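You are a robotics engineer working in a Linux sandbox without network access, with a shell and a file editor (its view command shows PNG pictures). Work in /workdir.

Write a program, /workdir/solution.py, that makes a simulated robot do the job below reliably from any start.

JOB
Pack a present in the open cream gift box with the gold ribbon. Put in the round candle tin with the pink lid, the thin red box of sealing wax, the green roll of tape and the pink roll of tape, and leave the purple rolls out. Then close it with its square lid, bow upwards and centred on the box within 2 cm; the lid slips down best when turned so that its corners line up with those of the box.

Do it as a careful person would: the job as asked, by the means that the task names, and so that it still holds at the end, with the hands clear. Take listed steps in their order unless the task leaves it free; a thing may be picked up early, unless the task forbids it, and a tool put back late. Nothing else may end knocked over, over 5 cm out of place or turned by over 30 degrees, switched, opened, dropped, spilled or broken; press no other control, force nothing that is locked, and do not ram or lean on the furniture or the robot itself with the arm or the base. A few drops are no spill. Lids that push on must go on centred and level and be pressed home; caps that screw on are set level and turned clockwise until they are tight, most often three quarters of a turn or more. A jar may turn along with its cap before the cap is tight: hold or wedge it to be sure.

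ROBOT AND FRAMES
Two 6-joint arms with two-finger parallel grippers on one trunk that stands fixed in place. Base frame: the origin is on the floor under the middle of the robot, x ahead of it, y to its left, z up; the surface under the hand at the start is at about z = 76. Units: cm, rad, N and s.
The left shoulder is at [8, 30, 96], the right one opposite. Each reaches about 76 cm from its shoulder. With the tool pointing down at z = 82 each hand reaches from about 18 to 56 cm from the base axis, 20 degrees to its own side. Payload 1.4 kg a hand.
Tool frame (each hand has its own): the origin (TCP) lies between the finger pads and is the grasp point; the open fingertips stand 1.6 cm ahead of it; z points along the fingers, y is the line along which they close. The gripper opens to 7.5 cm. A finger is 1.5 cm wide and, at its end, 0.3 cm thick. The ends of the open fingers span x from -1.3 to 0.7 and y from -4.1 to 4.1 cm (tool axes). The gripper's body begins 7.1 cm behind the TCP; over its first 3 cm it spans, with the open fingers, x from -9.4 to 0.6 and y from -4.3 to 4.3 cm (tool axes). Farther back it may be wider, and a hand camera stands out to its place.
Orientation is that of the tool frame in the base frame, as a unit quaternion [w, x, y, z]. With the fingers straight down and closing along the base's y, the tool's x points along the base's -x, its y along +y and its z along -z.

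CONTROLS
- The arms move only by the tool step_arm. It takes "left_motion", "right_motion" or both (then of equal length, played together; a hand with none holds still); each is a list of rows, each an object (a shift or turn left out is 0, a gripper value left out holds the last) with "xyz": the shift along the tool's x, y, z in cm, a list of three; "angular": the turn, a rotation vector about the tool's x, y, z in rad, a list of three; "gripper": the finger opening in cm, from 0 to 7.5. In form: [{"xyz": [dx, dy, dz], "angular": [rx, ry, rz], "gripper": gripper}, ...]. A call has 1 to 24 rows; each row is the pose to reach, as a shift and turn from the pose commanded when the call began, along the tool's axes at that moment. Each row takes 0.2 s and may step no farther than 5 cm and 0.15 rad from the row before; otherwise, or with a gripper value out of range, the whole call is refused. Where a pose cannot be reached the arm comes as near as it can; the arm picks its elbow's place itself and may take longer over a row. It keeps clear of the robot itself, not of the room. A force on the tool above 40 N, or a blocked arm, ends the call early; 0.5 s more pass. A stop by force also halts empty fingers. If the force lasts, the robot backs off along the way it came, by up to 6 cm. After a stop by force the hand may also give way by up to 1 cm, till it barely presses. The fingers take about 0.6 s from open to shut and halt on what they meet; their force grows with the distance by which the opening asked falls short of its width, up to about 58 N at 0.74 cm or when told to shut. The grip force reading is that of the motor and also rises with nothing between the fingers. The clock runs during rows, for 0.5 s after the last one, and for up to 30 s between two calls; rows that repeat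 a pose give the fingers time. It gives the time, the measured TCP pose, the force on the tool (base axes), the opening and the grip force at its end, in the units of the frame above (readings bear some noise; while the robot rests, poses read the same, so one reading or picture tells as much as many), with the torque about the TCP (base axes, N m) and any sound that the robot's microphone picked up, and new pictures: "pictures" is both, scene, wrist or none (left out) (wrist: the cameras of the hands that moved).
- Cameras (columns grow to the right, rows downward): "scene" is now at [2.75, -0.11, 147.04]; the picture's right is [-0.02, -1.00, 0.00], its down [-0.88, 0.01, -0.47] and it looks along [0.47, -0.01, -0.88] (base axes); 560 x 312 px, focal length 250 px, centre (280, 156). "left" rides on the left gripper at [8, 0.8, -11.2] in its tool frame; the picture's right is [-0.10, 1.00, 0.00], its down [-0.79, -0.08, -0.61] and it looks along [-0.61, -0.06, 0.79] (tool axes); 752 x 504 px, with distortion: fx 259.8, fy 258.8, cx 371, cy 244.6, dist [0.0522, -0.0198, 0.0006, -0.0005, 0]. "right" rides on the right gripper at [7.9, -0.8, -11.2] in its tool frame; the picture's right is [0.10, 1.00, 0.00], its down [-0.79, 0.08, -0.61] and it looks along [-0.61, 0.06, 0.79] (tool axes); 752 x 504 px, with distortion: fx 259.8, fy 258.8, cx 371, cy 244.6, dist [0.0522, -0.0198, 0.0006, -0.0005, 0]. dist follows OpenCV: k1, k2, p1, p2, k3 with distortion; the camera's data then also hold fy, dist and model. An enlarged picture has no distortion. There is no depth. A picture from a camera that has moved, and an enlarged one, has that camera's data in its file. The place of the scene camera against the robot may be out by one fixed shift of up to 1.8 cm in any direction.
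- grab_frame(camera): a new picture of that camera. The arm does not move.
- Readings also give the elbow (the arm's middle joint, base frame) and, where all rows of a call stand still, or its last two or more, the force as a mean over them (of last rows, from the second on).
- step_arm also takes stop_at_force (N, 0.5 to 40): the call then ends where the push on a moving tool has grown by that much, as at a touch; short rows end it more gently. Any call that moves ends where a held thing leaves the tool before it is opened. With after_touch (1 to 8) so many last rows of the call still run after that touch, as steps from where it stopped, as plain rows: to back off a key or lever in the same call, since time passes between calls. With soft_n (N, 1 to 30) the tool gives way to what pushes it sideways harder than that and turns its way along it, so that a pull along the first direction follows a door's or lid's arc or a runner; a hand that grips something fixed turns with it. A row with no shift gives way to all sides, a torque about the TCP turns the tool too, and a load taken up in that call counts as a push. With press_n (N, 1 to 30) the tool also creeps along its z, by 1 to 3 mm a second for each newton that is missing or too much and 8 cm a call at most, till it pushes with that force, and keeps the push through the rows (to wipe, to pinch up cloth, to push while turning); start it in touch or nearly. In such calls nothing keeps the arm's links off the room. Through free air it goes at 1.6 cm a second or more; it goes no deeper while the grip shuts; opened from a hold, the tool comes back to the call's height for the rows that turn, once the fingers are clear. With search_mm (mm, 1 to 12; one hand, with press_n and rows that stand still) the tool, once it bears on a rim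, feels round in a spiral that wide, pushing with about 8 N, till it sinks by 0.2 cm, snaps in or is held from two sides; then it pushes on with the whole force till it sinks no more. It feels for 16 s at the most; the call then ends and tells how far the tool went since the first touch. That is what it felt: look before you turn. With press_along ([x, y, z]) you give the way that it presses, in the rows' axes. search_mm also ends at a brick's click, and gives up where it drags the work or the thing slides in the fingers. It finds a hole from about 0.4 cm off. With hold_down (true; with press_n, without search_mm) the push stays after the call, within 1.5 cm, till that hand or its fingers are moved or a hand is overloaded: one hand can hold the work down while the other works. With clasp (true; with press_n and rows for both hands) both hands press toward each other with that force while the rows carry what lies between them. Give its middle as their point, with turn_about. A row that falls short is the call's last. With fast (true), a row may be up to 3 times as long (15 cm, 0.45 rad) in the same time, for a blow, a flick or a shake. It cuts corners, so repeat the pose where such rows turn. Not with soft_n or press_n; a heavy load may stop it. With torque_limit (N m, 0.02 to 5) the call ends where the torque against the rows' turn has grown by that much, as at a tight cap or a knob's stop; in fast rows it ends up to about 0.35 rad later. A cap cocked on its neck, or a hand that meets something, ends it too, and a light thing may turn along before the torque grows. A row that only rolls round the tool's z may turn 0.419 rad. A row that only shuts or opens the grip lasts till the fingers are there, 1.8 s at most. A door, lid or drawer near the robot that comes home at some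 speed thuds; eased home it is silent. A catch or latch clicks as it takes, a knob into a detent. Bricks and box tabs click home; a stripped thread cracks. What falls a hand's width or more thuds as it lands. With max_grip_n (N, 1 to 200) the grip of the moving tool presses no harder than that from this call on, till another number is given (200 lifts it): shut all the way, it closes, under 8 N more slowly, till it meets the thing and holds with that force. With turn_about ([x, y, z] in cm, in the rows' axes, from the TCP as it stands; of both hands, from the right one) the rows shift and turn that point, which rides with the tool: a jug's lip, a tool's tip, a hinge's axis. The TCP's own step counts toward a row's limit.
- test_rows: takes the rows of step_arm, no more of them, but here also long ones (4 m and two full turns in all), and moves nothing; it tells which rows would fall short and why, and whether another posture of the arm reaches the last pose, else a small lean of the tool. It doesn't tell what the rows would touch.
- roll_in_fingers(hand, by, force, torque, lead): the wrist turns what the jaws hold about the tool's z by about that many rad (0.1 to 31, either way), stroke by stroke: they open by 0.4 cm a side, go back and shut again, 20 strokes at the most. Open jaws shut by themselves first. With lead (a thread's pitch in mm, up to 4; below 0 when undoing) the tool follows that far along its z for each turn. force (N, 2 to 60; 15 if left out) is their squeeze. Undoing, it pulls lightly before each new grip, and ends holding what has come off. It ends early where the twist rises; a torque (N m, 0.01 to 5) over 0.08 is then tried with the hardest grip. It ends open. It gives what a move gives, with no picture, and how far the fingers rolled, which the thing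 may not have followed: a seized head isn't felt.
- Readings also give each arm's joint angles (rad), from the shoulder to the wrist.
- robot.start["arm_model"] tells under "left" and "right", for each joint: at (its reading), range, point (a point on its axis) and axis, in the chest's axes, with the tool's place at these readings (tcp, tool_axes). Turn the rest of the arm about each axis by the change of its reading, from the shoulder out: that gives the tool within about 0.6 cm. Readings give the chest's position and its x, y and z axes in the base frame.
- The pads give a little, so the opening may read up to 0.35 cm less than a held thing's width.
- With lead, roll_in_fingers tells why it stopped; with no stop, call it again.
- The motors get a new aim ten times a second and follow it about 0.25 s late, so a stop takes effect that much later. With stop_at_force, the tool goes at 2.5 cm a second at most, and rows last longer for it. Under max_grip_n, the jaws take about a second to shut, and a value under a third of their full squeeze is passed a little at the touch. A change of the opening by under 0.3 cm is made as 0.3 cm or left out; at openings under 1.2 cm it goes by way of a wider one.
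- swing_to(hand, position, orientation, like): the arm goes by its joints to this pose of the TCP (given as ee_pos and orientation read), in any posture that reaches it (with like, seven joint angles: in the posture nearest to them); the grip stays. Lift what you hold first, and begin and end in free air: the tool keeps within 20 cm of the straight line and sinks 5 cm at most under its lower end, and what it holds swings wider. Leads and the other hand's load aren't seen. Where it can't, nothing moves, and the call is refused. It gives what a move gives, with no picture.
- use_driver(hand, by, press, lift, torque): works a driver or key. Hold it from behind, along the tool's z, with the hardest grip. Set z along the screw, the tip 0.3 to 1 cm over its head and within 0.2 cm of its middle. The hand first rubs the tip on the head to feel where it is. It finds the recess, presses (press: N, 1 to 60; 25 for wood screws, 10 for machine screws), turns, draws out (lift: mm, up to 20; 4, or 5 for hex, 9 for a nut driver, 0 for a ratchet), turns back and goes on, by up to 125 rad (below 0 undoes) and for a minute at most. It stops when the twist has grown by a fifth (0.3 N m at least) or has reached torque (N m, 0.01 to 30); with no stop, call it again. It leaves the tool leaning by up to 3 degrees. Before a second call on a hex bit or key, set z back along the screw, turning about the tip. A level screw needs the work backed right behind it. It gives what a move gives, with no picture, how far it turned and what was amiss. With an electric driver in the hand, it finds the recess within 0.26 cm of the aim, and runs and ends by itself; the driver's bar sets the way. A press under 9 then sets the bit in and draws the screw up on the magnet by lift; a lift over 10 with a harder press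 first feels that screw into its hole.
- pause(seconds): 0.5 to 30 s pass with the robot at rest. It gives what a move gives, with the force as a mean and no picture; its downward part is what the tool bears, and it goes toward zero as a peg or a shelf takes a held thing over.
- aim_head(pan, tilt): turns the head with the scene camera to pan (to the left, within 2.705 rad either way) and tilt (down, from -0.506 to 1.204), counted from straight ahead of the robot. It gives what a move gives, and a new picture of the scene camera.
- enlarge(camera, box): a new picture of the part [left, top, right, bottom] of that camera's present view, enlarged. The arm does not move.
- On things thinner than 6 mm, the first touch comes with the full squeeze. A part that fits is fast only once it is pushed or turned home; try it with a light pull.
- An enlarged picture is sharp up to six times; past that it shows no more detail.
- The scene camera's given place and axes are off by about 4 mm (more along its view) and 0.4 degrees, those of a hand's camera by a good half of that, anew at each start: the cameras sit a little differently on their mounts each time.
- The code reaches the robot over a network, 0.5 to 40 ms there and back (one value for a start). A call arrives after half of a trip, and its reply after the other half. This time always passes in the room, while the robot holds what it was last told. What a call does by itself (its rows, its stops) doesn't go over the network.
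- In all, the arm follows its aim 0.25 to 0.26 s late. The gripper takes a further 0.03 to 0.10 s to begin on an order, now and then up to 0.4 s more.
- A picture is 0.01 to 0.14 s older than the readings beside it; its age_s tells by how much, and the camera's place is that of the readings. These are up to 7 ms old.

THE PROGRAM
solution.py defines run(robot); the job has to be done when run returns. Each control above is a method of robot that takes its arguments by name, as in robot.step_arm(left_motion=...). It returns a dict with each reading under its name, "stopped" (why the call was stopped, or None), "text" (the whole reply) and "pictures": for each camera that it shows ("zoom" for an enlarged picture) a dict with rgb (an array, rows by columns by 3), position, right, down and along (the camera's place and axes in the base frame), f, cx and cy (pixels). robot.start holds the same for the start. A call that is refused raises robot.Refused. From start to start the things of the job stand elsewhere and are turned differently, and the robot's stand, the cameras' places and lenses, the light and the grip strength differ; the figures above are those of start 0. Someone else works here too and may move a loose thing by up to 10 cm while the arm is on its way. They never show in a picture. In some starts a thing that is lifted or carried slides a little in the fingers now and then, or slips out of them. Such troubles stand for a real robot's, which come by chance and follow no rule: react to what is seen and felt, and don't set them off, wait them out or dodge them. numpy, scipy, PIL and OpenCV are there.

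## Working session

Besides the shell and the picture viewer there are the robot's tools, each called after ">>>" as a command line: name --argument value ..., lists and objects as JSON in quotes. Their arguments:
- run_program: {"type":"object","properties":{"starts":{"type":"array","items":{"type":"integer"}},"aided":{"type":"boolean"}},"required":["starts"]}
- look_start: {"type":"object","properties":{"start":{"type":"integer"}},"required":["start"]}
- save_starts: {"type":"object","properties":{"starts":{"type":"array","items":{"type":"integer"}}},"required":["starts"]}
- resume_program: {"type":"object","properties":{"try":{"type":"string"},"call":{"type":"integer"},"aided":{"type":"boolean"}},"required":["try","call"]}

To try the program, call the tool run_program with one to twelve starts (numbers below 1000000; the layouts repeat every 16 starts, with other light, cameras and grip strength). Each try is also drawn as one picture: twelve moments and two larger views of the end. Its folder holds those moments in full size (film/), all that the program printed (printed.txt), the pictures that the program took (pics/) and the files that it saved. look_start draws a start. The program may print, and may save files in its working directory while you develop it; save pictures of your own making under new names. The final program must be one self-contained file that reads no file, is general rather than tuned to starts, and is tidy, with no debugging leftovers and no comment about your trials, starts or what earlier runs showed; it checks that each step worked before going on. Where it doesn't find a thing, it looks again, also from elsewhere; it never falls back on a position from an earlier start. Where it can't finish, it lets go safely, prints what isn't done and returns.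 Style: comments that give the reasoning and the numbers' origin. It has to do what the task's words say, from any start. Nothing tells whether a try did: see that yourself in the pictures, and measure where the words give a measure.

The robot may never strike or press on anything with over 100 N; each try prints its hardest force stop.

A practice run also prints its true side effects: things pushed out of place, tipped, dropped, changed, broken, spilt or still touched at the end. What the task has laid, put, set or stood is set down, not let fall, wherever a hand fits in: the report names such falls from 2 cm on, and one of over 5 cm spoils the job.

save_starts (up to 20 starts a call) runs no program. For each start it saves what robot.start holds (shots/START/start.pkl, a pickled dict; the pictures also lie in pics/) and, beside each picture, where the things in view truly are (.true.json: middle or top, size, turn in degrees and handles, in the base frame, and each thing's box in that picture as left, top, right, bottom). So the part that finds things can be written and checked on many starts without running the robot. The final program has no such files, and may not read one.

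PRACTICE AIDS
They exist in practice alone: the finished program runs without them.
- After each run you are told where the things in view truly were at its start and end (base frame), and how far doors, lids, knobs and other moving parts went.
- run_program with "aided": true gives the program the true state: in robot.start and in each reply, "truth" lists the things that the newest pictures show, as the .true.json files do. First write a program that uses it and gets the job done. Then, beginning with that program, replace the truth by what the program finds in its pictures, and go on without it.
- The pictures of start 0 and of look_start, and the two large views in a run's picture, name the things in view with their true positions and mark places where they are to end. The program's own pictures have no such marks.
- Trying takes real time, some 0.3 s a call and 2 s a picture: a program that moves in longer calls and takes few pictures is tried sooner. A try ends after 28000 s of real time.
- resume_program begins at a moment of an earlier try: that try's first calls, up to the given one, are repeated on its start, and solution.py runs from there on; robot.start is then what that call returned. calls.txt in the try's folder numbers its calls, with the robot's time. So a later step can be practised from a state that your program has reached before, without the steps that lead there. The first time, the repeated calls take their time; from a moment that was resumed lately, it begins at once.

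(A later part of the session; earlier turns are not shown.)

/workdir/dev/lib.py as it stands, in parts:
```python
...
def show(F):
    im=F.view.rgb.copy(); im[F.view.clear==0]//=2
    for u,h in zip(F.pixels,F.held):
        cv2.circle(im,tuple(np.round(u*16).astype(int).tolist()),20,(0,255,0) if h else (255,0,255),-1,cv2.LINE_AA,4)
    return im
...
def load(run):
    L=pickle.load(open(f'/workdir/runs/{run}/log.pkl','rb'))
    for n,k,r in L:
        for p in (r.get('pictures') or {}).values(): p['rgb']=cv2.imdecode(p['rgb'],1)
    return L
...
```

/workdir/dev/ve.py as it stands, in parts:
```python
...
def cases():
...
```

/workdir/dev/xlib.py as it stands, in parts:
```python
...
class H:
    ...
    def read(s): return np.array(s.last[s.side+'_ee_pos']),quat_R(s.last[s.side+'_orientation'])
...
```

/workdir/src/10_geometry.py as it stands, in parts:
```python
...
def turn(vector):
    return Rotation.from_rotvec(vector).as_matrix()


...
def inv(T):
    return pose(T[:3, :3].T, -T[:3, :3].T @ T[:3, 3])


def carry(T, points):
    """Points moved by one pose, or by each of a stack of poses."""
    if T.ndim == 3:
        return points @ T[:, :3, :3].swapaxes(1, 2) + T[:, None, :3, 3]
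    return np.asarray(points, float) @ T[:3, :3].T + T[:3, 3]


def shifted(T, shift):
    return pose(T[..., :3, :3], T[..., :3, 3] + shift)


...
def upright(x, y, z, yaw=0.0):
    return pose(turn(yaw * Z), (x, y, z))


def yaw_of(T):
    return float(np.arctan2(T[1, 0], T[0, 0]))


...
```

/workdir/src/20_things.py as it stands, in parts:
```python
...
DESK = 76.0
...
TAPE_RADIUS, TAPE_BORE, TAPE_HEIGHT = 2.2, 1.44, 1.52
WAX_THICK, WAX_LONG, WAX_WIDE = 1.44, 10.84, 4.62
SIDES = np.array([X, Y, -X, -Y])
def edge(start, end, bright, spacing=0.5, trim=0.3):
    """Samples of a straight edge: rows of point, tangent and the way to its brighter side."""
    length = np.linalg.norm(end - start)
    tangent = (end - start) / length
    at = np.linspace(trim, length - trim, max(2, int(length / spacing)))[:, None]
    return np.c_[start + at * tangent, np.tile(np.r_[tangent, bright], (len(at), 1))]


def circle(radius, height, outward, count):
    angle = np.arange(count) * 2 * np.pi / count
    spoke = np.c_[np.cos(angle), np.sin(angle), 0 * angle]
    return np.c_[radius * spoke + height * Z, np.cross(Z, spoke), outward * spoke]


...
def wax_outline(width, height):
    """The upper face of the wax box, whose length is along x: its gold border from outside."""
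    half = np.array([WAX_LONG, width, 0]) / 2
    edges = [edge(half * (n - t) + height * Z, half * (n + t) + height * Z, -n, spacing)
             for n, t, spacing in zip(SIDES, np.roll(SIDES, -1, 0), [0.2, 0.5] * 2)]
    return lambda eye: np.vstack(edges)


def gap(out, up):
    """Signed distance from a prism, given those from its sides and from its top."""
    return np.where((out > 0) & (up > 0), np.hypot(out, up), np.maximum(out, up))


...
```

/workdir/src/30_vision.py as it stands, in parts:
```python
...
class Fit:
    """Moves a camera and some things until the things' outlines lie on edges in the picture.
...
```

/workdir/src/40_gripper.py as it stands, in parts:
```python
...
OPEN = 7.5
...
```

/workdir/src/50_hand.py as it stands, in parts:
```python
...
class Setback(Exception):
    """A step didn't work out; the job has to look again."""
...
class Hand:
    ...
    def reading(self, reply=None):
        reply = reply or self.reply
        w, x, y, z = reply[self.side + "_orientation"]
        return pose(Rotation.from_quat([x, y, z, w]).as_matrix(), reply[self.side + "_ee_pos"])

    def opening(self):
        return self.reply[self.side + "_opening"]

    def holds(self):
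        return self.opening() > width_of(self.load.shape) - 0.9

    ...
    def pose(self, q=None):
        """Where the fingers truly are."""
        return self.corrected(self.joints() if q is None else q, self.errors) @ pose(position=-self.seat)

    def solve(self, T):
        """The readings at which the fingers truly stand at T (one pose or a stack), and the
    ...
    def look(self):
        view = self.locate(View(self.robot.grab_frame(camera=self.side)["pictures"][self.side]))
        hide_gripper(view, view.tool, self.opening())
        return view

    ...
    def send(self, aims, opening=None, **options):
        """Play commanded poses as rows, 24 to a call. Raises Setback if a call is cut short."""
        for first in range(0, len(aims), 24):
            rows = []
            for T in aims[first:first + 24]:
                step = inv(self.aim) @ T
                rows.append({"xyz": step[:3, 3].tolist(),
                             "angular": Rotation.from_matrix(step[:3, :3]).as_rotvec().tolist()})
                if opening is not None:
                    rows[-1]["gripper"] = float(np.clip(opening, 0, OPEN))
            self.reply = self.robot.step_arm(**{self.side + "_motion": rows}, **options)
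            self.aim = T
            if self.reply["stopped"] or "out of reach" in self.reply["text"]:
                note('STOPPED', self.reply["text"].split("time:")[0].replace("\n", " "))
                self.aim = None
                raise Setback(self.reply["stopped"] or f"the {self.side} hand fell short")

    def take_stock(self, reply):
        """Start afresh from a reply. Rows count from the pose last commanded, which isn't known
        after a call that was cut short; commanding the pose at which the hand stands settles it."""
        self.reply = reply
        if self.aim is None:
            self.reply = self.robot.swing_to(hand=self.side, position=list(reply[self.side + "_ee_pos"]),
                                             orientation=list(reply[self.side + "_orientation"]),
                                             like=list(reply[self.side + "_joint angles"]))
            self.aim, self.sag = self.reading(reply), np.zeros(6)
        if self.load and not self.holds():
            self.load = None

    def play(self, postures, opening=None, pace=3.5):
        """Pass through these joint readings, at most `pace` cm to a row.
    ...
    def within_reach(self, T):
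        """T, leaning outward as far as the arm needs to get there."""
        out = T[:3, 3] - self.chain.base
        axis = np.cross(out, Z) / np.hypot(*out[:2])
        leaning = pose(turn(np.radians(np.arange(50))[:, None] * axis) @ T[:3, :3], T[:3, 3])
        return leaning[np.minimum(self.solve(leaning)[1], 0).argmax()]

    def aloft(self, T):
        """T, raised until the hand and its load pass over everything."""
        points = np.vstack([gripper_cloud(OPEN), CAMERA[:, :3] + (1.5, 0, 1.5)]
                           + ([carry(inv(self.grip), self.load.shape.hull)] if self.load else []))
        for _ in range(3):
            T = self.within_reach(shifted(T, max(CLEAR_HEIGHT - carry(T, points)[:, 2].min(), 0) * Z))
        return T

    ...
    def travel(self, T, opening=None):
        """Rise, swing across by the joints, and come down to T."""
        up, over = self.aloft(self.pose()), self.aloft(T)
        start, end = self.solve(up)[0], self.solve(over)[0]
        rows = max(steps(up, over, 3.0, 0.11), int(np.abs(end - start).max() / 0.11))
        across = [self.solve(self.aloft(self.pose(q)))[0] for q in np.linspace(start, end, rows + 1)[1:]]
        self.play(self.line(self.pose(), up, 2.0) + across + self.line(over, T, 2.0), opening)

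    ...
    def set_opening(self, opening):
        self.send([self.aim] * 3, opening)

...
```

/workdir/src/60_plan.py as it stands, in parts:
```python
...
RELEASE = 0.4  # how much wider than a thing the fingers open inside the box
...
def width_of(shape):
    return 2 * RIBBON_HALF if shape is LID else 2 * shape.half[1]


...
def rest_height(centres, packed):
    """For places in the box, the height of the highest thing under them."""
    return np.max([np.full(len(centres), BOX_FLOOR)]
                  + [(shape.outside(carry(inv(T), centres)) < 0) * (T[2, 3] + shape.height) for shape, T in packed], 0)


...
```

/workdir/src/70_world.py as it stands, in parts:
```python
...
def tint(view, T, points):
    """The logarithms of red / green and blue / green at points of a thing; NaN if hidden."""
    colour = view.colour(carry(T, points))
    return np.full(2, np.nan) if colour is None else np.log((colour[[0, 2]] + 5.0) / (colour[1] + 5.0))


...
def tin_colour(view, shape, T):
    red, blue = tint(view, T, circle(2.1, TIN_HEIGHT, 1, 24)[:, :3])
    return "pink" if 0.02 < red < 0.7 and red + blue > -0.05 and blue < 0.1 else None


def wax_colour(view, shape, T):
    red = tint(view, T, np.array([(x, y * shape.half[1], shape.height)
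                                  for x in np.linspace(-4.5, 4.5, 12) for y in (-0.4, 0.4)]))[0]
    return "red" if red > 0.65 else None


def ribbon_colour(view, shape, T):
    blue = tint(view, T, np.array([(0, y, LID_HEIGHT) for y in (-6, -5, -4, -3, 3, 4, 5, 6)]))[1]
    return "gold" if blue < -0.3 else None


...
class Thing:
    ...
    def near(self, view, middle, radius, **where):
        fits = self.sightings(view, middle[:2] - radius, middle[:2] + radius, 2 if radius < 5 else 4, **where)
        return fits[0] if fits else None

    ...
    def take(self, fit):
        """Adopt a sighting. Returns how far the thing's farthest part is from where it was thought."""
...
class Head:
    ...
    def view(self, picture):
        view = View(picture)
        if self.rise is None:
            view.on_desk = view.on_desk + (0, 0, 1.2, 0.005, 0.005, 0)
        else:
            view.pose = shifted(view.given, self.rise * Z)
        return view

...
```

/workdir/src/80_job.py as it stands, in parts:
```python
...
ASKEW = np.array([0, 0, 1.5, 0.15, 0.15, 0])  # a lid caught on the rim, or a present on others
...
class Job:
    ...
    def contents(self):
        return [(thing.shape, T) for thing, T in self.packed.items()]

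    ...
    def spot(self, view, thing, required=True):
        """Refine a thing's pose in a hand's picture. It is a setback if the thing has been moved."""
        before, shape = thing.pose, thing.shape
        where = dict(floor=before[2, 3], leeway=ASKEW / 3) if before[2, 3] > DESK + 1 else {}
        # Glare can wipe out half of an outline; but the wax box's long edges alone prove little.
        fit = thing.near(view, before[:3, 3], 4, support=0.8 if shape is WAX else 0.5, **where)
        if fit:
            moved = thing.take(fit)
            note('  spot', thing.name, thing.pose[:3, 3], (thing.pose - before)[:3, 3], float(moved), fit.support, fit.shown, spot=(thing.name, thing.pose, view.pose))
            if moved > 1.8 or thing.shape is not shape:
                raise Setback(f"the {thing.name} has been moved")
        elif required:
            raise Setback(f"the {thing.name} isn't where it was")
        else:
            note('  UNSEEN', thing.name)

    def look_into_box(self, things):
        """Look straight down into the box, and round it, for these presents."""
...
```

View /tmp/a.png

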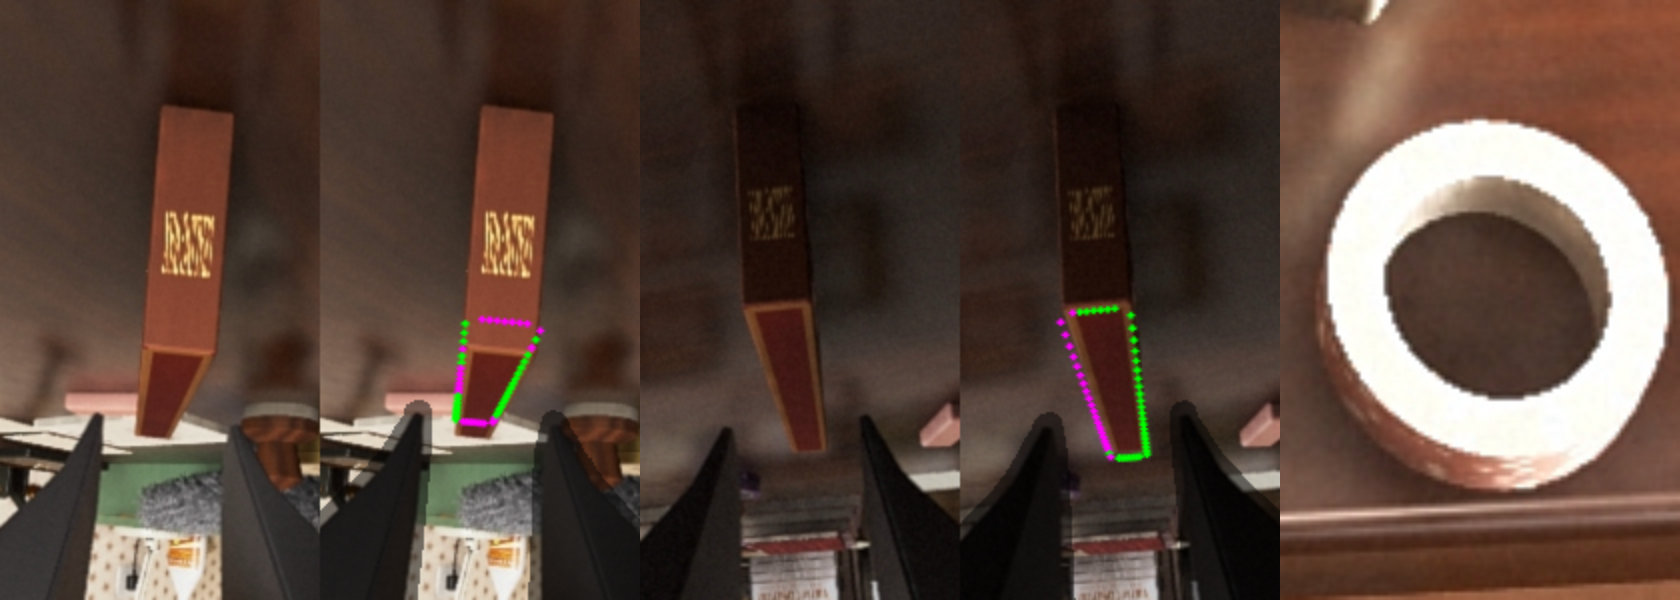

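```bash
cd /workdir && python3 - <<'E'
def sub(f,a,b,n=1):
    s=open(f).read(); assert s.count(a)==n,(f,a,s.count(a)); open(f,'w').write(s.replace(a,b))
def between_(f,a,b,new):
    s=open(f).read(); i=s.index(a); j=s.index(b,i); open(f,'w').write(s[:i]+new+s[j:])
f='src/50_hand.py'
between_(f,'''                note('STOPPED\'''','    def play(','''                note('STOPPED', self.reply["stopped"], [l for l in self.reply["text"].split("\\n") if "reach" in l])
                # The next rows count from about where the hand stands; parking settles it exactly.
                self.aim, self.sag, self.adrift = self.reading(), np.zeros(6), True
                raise Setback(self.reply["stopped"] or f"the {self.side} hand fell short")

''')
sub(f,'''    def reading(self, reply=None):
        reply = reply or self.reply
        w, x, y, z = reply[self.side + "_orientation"]
        return pose(Rotation.from_quat([x, y, z, w]).as_matrix(), reply[self.side + "_ee_pos"])
''','''    def reading(self):
        w, x, y, z = self.reply[self.side + "_orientation"]
        return pose(Rotation.from_quat([x, y, z, w]).as_matrix(), self.reply[self.side + "_ee_pos"])
''')
sub(f,'self.calibrated = False','self.calibrated = self.adrift = False')
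sub(f,'''            self.travel(T, None if self.load else OPEN)
''','''            self.travel(T, None if self.load else OPEN)
        if self.adrift:  # the one command that names a pose outright
            self.aim = self.reading()
            self.reply = self.robot.swing_to(hand=self.side, **{
                argument: list(self.reply[f"{self.side}_{name}"])
                for argument, name in (("position", "ee_pos"), ("orientation", "orientation"), ("like", "joint angles"))})
            self.sag, self.adrift = np.zeros(6), False
''')
between_(f,'    def within_reach(','    def aloft(','''    def within_reach(self, T):
        """T, leaning outward if it is too far for the arm, or moved outward if it is too near."""
        out = (T[:3, 3] - self.chain.base) * (1, 1, 0)
        out /= np.linalg.norm(out)
        amount = np.arange(50)[:, None]
        choices = np.vstack([pose(turn(np.radians(amount) * np.cross(out, Z)) @ T[:3, :3], T[:3, 3])[:, None]]
                            ).reshape(-1, 4, 4)
        choices = np.stack([choices, shifted(T, 0.25 * amount * (out + X) / 2)], 1).reshape(-1, 4, 4)
        return choices[np.minimum(self.solve(choices)[1], 0).argmax()]

''')
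sub(f,'''        choices = np.vstack([pose(turn(np.radians(amount) * np.cross(out, Z)) @ T[:3, :3], T[:3, 3])[:, None]]
                            ).reshape(-1, 4, 4)
        choices = np.stack([choices, shifted(T, 0.25 * amount * (out + X) / 2)], 1).reshape(-1, 4, 4)
''','''        leaning = pose(turn(np.radians(amount) * np.cross(out, Z)) @ T[:3, :3], T[:3, 3])
        choices = np.stack([leaning, shifted(T, 0.15 * amount * (out + X))], 1).reshape(-1, 4, 4)
''')
sub(f,'''        return self.opening() > width_of(self.load.shape) - 0.9
''','''        """Whether the fingers stand at the load's width, less the 0.2 cm that their pads give."""
        return -0.7 < self.opening() - (width_of(self.load.shape) - 0.2) < 0.4
''')
f='src/80_job.py'
sub(f,'''            hand.take_stock(reply)
''','''            hand.reply = reply
            if hand.load and not hand.holds():
                hand.load = None
''')
sub(f,'''        hand.set_opening(min(width_of(shape) + RELEASE, OPEN))
        self.packed[thing] = upright(*lying[:2, 3], rest_height(lying[None, :3, 3], self.contents())[0], yaw_of(lying))
        hand.load = None
''','''        self.packed[thing] = upright(*lying[:2, 3], rest_height(lying[None, :3, 3], self.contents())[0], yaw_of(lying))
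        hand.load = None
        hand.set_opening(min(width_of(shape) + RELEASE, OPEN))
''')
sub(f,'''            self.spot(hand.look(), thing, required=rise > 0)  # the last view is very flat
''','''            self.spot(hand.look(), thing)
''')
between_(f,'    def spot(','    def look_into_box(','''    def spot(self, view, thing):
        """Refine a thing's pose in a hand's picture. It is a setback if the thing has been moved."""
        before, shape = thing.pose, thing.shape
        leeway = ASKEW / 3 if before[2, 3] > DESK + 1 else HAND_HEIGHT
        fit = thing.near(view, before[:3, 3], 4, support=0.5, floor=before[2, 3], leeway=leeway)  # glare can take half
        if not fit:
            raise Setback(f"the {thing.name} isn't where it was")
        moved = thing.take(fit)
        note('  spot', thing.name, thing.pose[:3, 3], (thing.pose - before)[:3, 3], float(moved), fit.support, fit.shown, spot=(thing.name, thing.pose, view.pose))
        if moved > 1.8 or thing.shape is not shape:
            raise Setback(f"the {thing.name} has been moved")

''')
sub(f,'TILTS =','''HAND_HEIGHT = np.array([0, 0, 0.1, 0, 0, 0])  # what a hand's camera adds to the doubt in height
TILTS =''')
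between_('src/20_things.py','def wax_outline(','def gap(','''def wax_outline(width, height):
    """The upper face of the wax box, whose length is along x: its 0.15 cm wide gold border."""
    half = np.array([WAX_LONG, width, 0]) / 2
    edges = [edge(half * (n - t) + height * Z, half * (n + t) + height * Z, -n, spacing)
             for n, t, spacing in zip(SIDES, np.roll(SIDES, -1, 0), [0.12, 0.5] * 2)]
    edges += [edge(half * (n - X) - 0.15 * n + height * Z, half * (n + X) - 0.15 * n + height * Z, n, 1.0, 0.6)
              for n in (Y, -Y) if width < height]
    return lambda eye: np.vstack(edges)


''')
f='src/70_world.py'
between_(f,'def tint(','def tin_colour(','''def tint(view, T, points):
    """The logarithms of red / green and blue / green at points of a thing; NaN if hidden or burnt out."""
    colour = view.colour(carry(T, points))
    if colour is None or colour[1] > 247:
        return np.full(2, np.nan)
    return np.log((colour[[0, 2]] + 5.0) / (colour[1] + 5.0))


def tape_colour(view, shape, T):
    """Judged on the shaded side wall where 4 pixels of it show, since the top is often burnt out.

    Red and blue add up to about -0.2 on the green roll and +0.2 on the pink one; blue alone is
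    under -0.05 on both, and over 0.2 on a purple one.
    """
    eye = carry(inv(T), view.pose[:3, 3])
    ring = circle(1, 0, 1, 40)[:, :3]
    facing = ring[ring @ eye > 0.6 * np.hypot(*eye[:2])] * TAPE_RADIUS
    tints = [tint(view, T, ring * (TAPE_RADIUS + TAPE_BORE) / 2 + TAPE_HEIGHT * Z)]
    if view.focal[0] * TAPE_HEIGHT * (np.hypot(*eye[:2]) - TAPE_RADIUS) / (eye @ eye) > 4:
        tints.insert(0, tint(view, T, np.vstack([facing + height * Z for height in (0.6, 0.8, 1.0)])))
    red, blue = next((t for t in tints if not np.isnan(t[0])), tints[0])
    note('      ~tint', red, blue)
    return "purple" if blue > 0.08 else "green" if red + blue < -0.03 else "pink" if red > 0 else None


''')
between_(f,'def wax_colour(','def ribbon_colour(','''def wax_colour(view, shape, T):
    """Red at both ends and in the middle, as far as they show."""
    reds = [tint(view, T, np.array([(x + step, y * shape.half[1], shape.height)
                                    for step in (-0.4, 0, 0.4) for y in (-0.4, 0.4)]))[0] for x in (-4.2, 0, 4.2)]
    return "red" if np.fmin.reduce(reds) > 0.55 else None


''')
sub(f,'''        if self.pose is not None and np.all((low < self.pose[:2, 3]) & (self.pose[:2, 3] < high)):
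            guesses.append((self.shape, self.pose))
        fits = [Fit(view, [(shape, T, view.on_desk + leeway)], reach=0.5 + np.max(leeway) / 2) for shape, T in guesses]
''','''        fits = [Fit(view, [(shape, T, view.on_desk + leeway)], reach=0.5 + np.max(leeway) / 2) for shape, T in guesses]
        if self.pose is not None and np.all((low < self.pose[:2, 3]) & (self.pose[:2, 3] < high)):
            fits += [Fit(view, [(self.shape, self.pose, view.on_desk + leeway)], reach=reach) for reach in (0.5, 1.2)]
''')
E
cat > dev/t3.py <<'E'
__name__='x'; exec(open('/workdir/dev/ve.py').read())
J={'candle tin':tin_colour,'sealing wax':wax_colour,'tape':tape_colour,'lid':ribbon_colour,'gift box':None}
R={}; tints=[]
def note(*a,**k):
    if a and 'tint' in a[0]: tints.append(a[1:])
for run,i,v,n,sh,T,el in cases():
    th=Thing(n,[sh]); th.pose=shifted(T,np.random.default_rng(i).normal(0,.2,3)*[1,1,.3])
    f=th.near(v,T[:3,3],4,support=.3,floor=T[2,3],leeway=HAND_HEIGHT)
    if not f: print('none',run,i,n,round(el)); continue
    j=J[n.strip('*')]; c=j and j(v,sh,f.poses[0]); e=(f.poses[0]-T)[:3,3]
    R.setdefault(n,[]).append((f.support[0],np.hypot(*e[:2]),e[2]))
    if (j and not c) or f.support[0]<.6 or np.hypot(*e[:2])>.7: print(run,i,n,round(el),f.support,f.shown,e,c)
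for n,r in sorted(R.items()): r=np.array(r); print('  %-13s'%n,len(r),'sup',np.percentile(r[:,0],[0,10,50]),'err',np.percentile(r[:,1],[50,90,100]),'z',np.percentile(r[:,2],[0,10,50,90,100]))
t=np.array(tints); print(np.histogram(t.sum(1)[t[:,1]<.08],np.arange(-.5,.51,.05))[0], np.histogram(t[:,1],np.arange(-.4,.61,.05))[0])
E
python3 dev/t3.py
```

```text
013_start1 196 lid 37 [0.93] [0.62] [-0.65  0.27 -0.2 ] gold
016_start5 36 sealing wax 37 [0.52] [0.9] [-0.19  0.03  0.1 ] None
016_start5 38 sealing wax 17 [0.54] [0.84] [-0.23 -0.21 -0.05] None
016_start5 49 sealing wax 17 [0.58] [0.94] [-0.15 -0.49 -0.25] None
016_start6 98 sealing wax* 87 [0.76] [1.] [-1.63 -4.54 -0.02] None
016_start6 172 sealing wax* 80 [0.75] [0.79] [-1.5  -4.97  0.02] None
  candle tin    13 sup [0.85 0.88 0.92] err [0.24 0.46 0.48] z [-0.14 -0.13 -0.02  0.03  0.22]
  candle tin*   24 sup [0.67 0.74 0.83] err [0.27 0.41 0.47] z [-0.24 -0.21 -0.09 -0.    0.08]
  gift box      94 sup [0.76 0.88 0.97] err [0.19 0.34 0.54] z [-0.21 -0.06  0.04  0.13  0.23]
  lid           33 sup [0.6  0.64 0.76] err [0.15 0.36 0.7 ] z [-0.26 -0.19 -0.03  0.05  0.29]
  sealing wax   16 sup [0.52 0.56 0.84] err [0.29 0.53 0.6 ] z [-0.36 -0.28 -0.08  0.12  0.14]
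  sealing wax*  18 sup [0.66 0.7  0.85] err [0.28 1.88 5.19] z [-0.15 -0.13 -0.06  0.02  0.02]
  tape          91 sup [0.65 0.83 0.92] err [0.19 0.57 0.66] z [-0.1  -0.02  0.07  0.17  0.3 ]
  tape*         18 sup [0.62 0.65 0.97] err [0.23 0.44 0.62] z [-0.05 -0.03  0.02  0.25  0.45]
[ 0  0  1  7 11  9  6  2  0  1  0  4  8 20 10  7  3  0  0  0] [ 6 11  6 20 16 10 14  3  0  0  0  0  5  7  5  2  1  0  0  0]
```

```bash
cd /workdir && wc -l src/*.py dev/*.py && cat src/00_head.py src/10_geometry.py src/20_things.py
```

```text
     6 src/00_head.py
   135 src/10_geometry.py
   117 src/20_things.py
   218 src/30_vision.py
    91 src/40_gripper.py
   219 src/50_hand.py
   162 src/60_plan.py
   142 src/70_world.py
   338 src/80_job.py
    26 dev/c1.py
    32 dev/e1.py
    27 dev/e2.py
    43 dev/e3.py
    24 dev/e4.py
    13 dev/f1.py
    21 dev/f2.py
    21 dev/f3.py
   138 dev/fit0.py
    19 dev/g1.py
     1 dev/head.py
    10 dev/j1.py
    25 dev/k1.py
    31 dev/k2.py
    36 dev/kin.py
    15 dev/l1.py
    28 dev/lib.py
    12 dev/mont.py
    30 dev/p1.py
    25 dev/p2.py
    12 dev/pics.py
    11 dev/plot.py
    13 dev/pp.py
    20 dev/reach.py
    18 dev/slide.py
    27 dev/spy.py
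    12 dev/t1.py
    17 dev/t2.py
    14 dev/t3.py
    10 dev/v1.py
    29 dev/v2.py
    30 dev/v3.py
    37 dev/v4.py
    20 dev/v5.py
    58 dev/v6.py
    23 dev/ve.py
    25 dev/vis.py
    31 dev/vt.py
    16 dev/x_body.py
    34 dev/xlib.py
  2462 total
"""Pack a present."""
import copy

import cv2
import numpy as np
from scipy.spatial.transform import Rotation


# ---------------------------------------------------------------------------
# Geometry. A pose is a 4 x 4 matrix; lengths are in cm, angles in rad.
# ---------------------------------------------------------------------------

X, Y, Z = np.eye(3)
DOWN = np.diag([-1.0, 1.0, -1.0])  # tool axes, fingers down, camera toward the robot


def turn(vector):
    return Rotation.from_rotvec(vector).as_matrix()


def pose(rotation=np.eye(3), position=(0, 0, 0)):
    rotation, position = np.asarray(rotation), np.asarray(position)
    T = np.zeros(np.broadcast_shapes(rotation.shape[:-2], position.shape[:-1]) + (4, 4))
    T[..., :3, :3], T[..., :3, 3], T[..., 3, 3] = rotation, position, 1
    return T


def inv(T):
    return pose(T[:3, :3].T, -T[:3, :3].T @ T[:3, 3])


def carry(T, points):
    """Points moved by one pose, or by each of a stack of poses."""
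    if T.ndim == 3:
        return points @ T[:, :3, :3].swapaxes(1, 2) + T[:, None, :3, 3]
    return np.asarray(points, float) @ T[:3, :3].T + T[:3, 3]


def shifted(T, shift):
    return pose(T[..., :3, :3], T[..., :3, 3] + shift)


def nudge(step, pivot):
    """The rigid motion that turns by step[3:] about pivot and shifts by step[:3]."""
    R = turn(step[3:])
    return pose(R, pivot - R @ pivot + step[:3])


def difference(A, B):
    """The shift and turn, in base axes, that take pose B to pose A."""
    return np.r_[A[:3, 3] - B[:3, 3], Rotation.from_matrix(A[:3, :3] @ B[:3, :3].T).as_rotvec()]


def between(A, B, share):
    return nudge(share * difference(B, A), A[:3, 3]) @ A


def upright(x, y, z, yaw=0.0):
    return pose(turn(yaw * Z), (x, y, z))


def yaw_of(T):
    return float(np.arctan2(T[1, 0], T[0, 0]))


def lean_of(T):
    return float(np.arccos(np.clip(T[2, 2], -1, 1)))


def wrap(angle, period=2 * np.pi):
    return (angle + period / 2) % period - period / 2


def tool_axes(heading, tilt, roll=0.0):
    """Fingers leaning by tilt from straight down toward heading, and by roll to their side."""
    return turn(heading * Z) @ turn(roll * X) @ turn(-tilt * Y) @ DOWN


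class Chain:
    """One arm's kinematics: a yaw joint, three parallel pitch joints and a two-axis wrist."""

    def __init__(self, start, side):
        model = start["arm_model"][side]
        chest = pose(np.transpose(start["chest axes"]), start["chest position"])
        real = np.linalg.norm(model["axis"], axis=1) > 0.5  # one listed joint is a dummy
        self.zero = np.array(model["at"])[real]
        self.limits = np.array(model["range"])[real]
        self.points = carry(chest, np.array(model["point"])[real])
        axes = np.array(model["axis"])[real] @ chest[:3, :3].T
        self.axes = axes / np.linalg.norm(axes, axis=1)[:, None]
        tool = Rotation.from_matrix(np.transpose(model["tool_axes"])).as_matrix()
        self.tool = chest @ pose(tool, model["tcp"])
        # Take as reference the posture whose last axis lies in the arm's plane:
        # from there the wrist's three turns are plain Euler angles.
        pitch, yaw, roll = self.axes[3:]
        angle = -np.arctan((roll @ pitch) / (np.cross(yaw, roll) @ pitch))
        square = nudge(np.r_[0, 0, 0, angle * yaw], self.points[4])
        self.zero[4] += angle
        self.tool = square @ self.tool
        self.points[5], self.axes[5] = carry(square, self.points[5]), square[:3, :3] @ roll
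        self.wrist = self.points[5] + self.axes[5] * ((self.points[4] - self.points[5]) @ self.axes[5])
        self.base = self.points[0]

    def forward(self, q):
        T = np.eye(4)
        for angle, axis, point in zip(q - self.zero, self.axes, self.points):
            T = T @ nudge(np.r_[0, 0, 0, angle * axis], point)
        return T @ self.tool

    def inverse(self, T):
        """Joint angles (elbow up) for one pose or a stack, and the reach left over in cm."""
        stack = T.reshape(-1, 4, 4) @ inv(self.tool)
        pitch, yaw, roll = self.axes[3:]
        ahead = np.cross(pitch, Z)

        def planar(points):  # place in the arm's plane, as a complex number
            return (points - self.base) @ ahead + 1j * points[..., 2]

        wrist = stack[:, :3, :3] @ self.wrist + stack[:, :3, 3] - self.base
        azimuth = np.arctan2(wrist @ pitch, wrist @ ahead)
        frame = np.c_[pitch, yaw, np.cross(pitch, yaw)]
        rest = frame.T @ turn(-azimuth[:, None] * Z) @ stack[:, :3, :3] @ frame
        total = np.arctan2(-rest[:, 1, 2], rest[:, 2, 2])
        side = np.arcsin(np.clip(rest[:, 0, 2], -1, 1))
        spin = np.arctan2(-rest[:, 0, 1], rest[:, 0, 0]) * np.sign(roll @ frame[:, 2])
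        shoulder, elbow, hinge = planar(self.points[1:4])
        upper, fore = elbow - shoulder, hinge - elbow
        span = (np.hypot(wrist[:, 0], wrist[:, 1]) + 1j * (wrist[:, 2] + self.base[2])
                - (planar(self.wrist) - hinge) * np.exp(-1j * total) - shoulder)
        a, b, c = abs(upper), abs(fore), np.abs(span)
        bend = np.arccos(np.clip((c * c - a * a - b * b) / (2 * a * b), -1, 1))
        first = np.angle(upper * (a + b * np.exp(-1j * bend)) / span)
        second = bend - np.angle(upper / fore)
        q = self.zero + np.c_[azimuth * self.axes[0, 2], first, second,
                              total - first - second, side, spin]
        spare = a + b - c
        return (q, spare) if T.ndim == 3 else (q[0], spare[0])

    def margin(self, q):
        """How far the joint nearest to one of its ends is from it."""
        return np.minimum(q - self.limits[:, 0], self.limits[:, 1] - q).min(axis=-1)


# ---------------------------------------------------------------------------
# The things. Each has its origin in the middle of its underside. Sizes were
# measured in calibrated pictures and are good to about half a millimetre.
# ---------------------------------------------------------------------------

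DESK = 76.0
BOX_HALF, BOX_HEIGHT, BOX_WALL, BOX_FLOOR = 6.54, 9.7, 0.17, 0.2
LID_HALF, LID_HEIGHT, LID_ROUNDING, RIBBON_HALF, KNOT_TOP = 6.96, 3.08, 0.35, 0.87, 5.2
LID_DEPTH = 2.6  # how far the lid slips down over the box
TIN_RADIUS, TIN_HEIGHT = 3.35, 1.8
TAPE_RADIUS, TAPE_BORE, TAPE_HEIGHT = 2.2, 1.44, 1.52
WAX_THICK, WAX_LONG, WAX_WIDE = 1.44, 10.84, 4.62
SIDES = np.array([X, Y, -X, -Y])


def edge(start, end, bright, spacing=0.5, trim=0.3):
    """Samples of a straight edge: rows of point, tangent and the way to its brighter side."""
    length = np.linalg.norm(end - start)
    tangent = (end - start) / length
    at = np.linspace(trim, length - trim, max(2, int(length / spacing)))[:, None]
    return np.c_[start + at * tangent, np.tile(np.r_[tangent, bright], (len(at), 1))]


def circle(radius, height, outward, count):
    angle = np.arange(count) * 2 * np.pi / count
    spoke = np.c_[np.cos(angle), np.sin(angle), 0 * angle]
    return np.c_[radius * spoke + height * Z, np.cross(Z, spoke), outward * spoke]


def box_outline(eye):
    """The box's silhouette, and the near rims, which are brighter than the shaded inside."""
    h, top, edges = BOX_HALF, BOX_HEIGHT * Z, []
    for n, t in zip(SIDES, np.roll(SIDES, -1, 0)):
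        faces_eye = eye @ n > h
        if faces_eye:
            inner = (h - BOX_WALL) * n + top
            edges += [edge(inner - h * t, inner + h * t, n), edge(h * (n - t), h * (n + t), Z)]
        else:
            edges.append(edge(h * (n - t) + top, h * (n + t) + top, -n))
        if faces_eye != (eye @ t > h):
            edges.append(edge(h * (n + t), h * (n + t) + top, -t if faces_eye else -n))
    return np.vstack(edges)


def lid_outline(eye):
    """The lid's silhouette and the ribbon, which runs along its y; the bow's loops lie along x."""
    h, r, edges = LID_HALF, LID_ROUNDING, []
    for n, t in zip(SIDES, np.roll(SIDES, -1, 0)):
        if eye @ n > h:
            middle, inward = h * n, Z
        else:  # the line of sight grazes the rounded upper edge
            core = (h - r) * n + (LID_HEIGHT - r) * Z
            inward = (eye - core) @ n * Z - (eye - core) @ Z * n
            inward /= np.linalg.norm(inward)
            middle = core - r * inward
        edges.append(edge(middle - h * t, middle + h * t, inward, trim=0.7))
    for n in (X, -X):
        for t in (Y, -Y):
            foot = RIBBON_HALF * n + LID_HEIGHT * Z
            edges.append(edge(foot + 2.5 * t, foot + (h - r) * t, n))
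    return np.vstack(edges)


def tin_outline(eye):
    """The bright metal ring round the label, just inside the lid's rolled edge."""
    return circle(TIN_RADIUS - 0.1, TIN_HEIGHT - 0.08, -1, 48)


def tape_outline(eye):
    return np.vstack([circle(TAPE_RADIUS, TAPE_HEIGHT, -1, 32), circle(TAPE_BORE, TAPE_HEIGHT, 1, 20)])


def wax_outline(width, height):
    """The upper face of the wax box, whose length is along x: its 0.15 cm wide gold border."""
    half = np.array([WAX_LONG, width, 0]) / 2
    edges = [edge(half * (n - t) + height * Z, half * (n + t) + height * Z, -n, spacing)
             for n, t, spacing in zip(SIDES, np.roll(SIDES, -1, 0), [0.12, 0.5] * 2)]
    edges += [edge(half * (n - X) - 0.15 * n + height * Z, half * (n + X) - 0.15 * n + height * Z, n, 1.0, 0.6)
              for n in (Y, -Y) if width < height]
    return lambda eye: np.vstack(edges)


def gap(out, up):
    """Signed distance from a prism, given those from its sides and from its top."""
    return np.where((out > 0) & (up > 0), np.hypot(out, up), np.maximum(out, up))


class Shape:
    """half: half the length and width; period: the turn after which it looks the same (0: round)."""

    def __init__(self, outline, half, height, period):
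        self.outline, self.half, self.height, self.period = outline, np.array(half), height, period
        if period:
            foot = np.vstack([np.linspace(n - t, n + t, 6)[:-1] * [*half, 0]
                              for n, t in zip(SIDES, np.roll(SIDES, -1, 0))])
        else:
            foot = circle(half[0], 0, 1, 16)[:, :3]
        self.hull = np.vstack([foot, foot + height * Z])

    def outside(self, points):
        """Signed distance from the footprint to points given in the shape's own frame."""
        if self.period:
            return gap(np.abs(points[..., 0]) - self.half[0], np.abs(points[..., 1]) - self.half[1])
        return np.hypot(points[..., 0], points[..., 1]) - self.half[0]

    def distance(self, points):
        return gap(self.outside(points), points[..., 2] - self.height)


BOX = Shape(box_outline, [BOX_HALF] * 2, BOX_HEIGHT, np.pi / 2)
LID = Shape(lid_outline, [LID_HALF] * 2, LID_HEIGHT, np.pi)
TIN = Shape(tin_outline, [TIN_RADIUS] * 2, TIN_HEIGHT, 0)
TAPE = Shape(tape_outline, [TAPE_RADIUS] * 2, TAPE_HEIGHT, 0)
WAX = Shape(wax_outline(WAX_THICK, WAX_WIDE), [WAX_LONG / 2, WAX_THICK / 2], WAX_WIDE, np.pi)
WAX_FLAT = Shape(wax_outline(WAX_WIDE, WAX_THICK), [WAX_LONG / 2, WAX_WIDE / 2], WAX_THICK, np.pi)
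```

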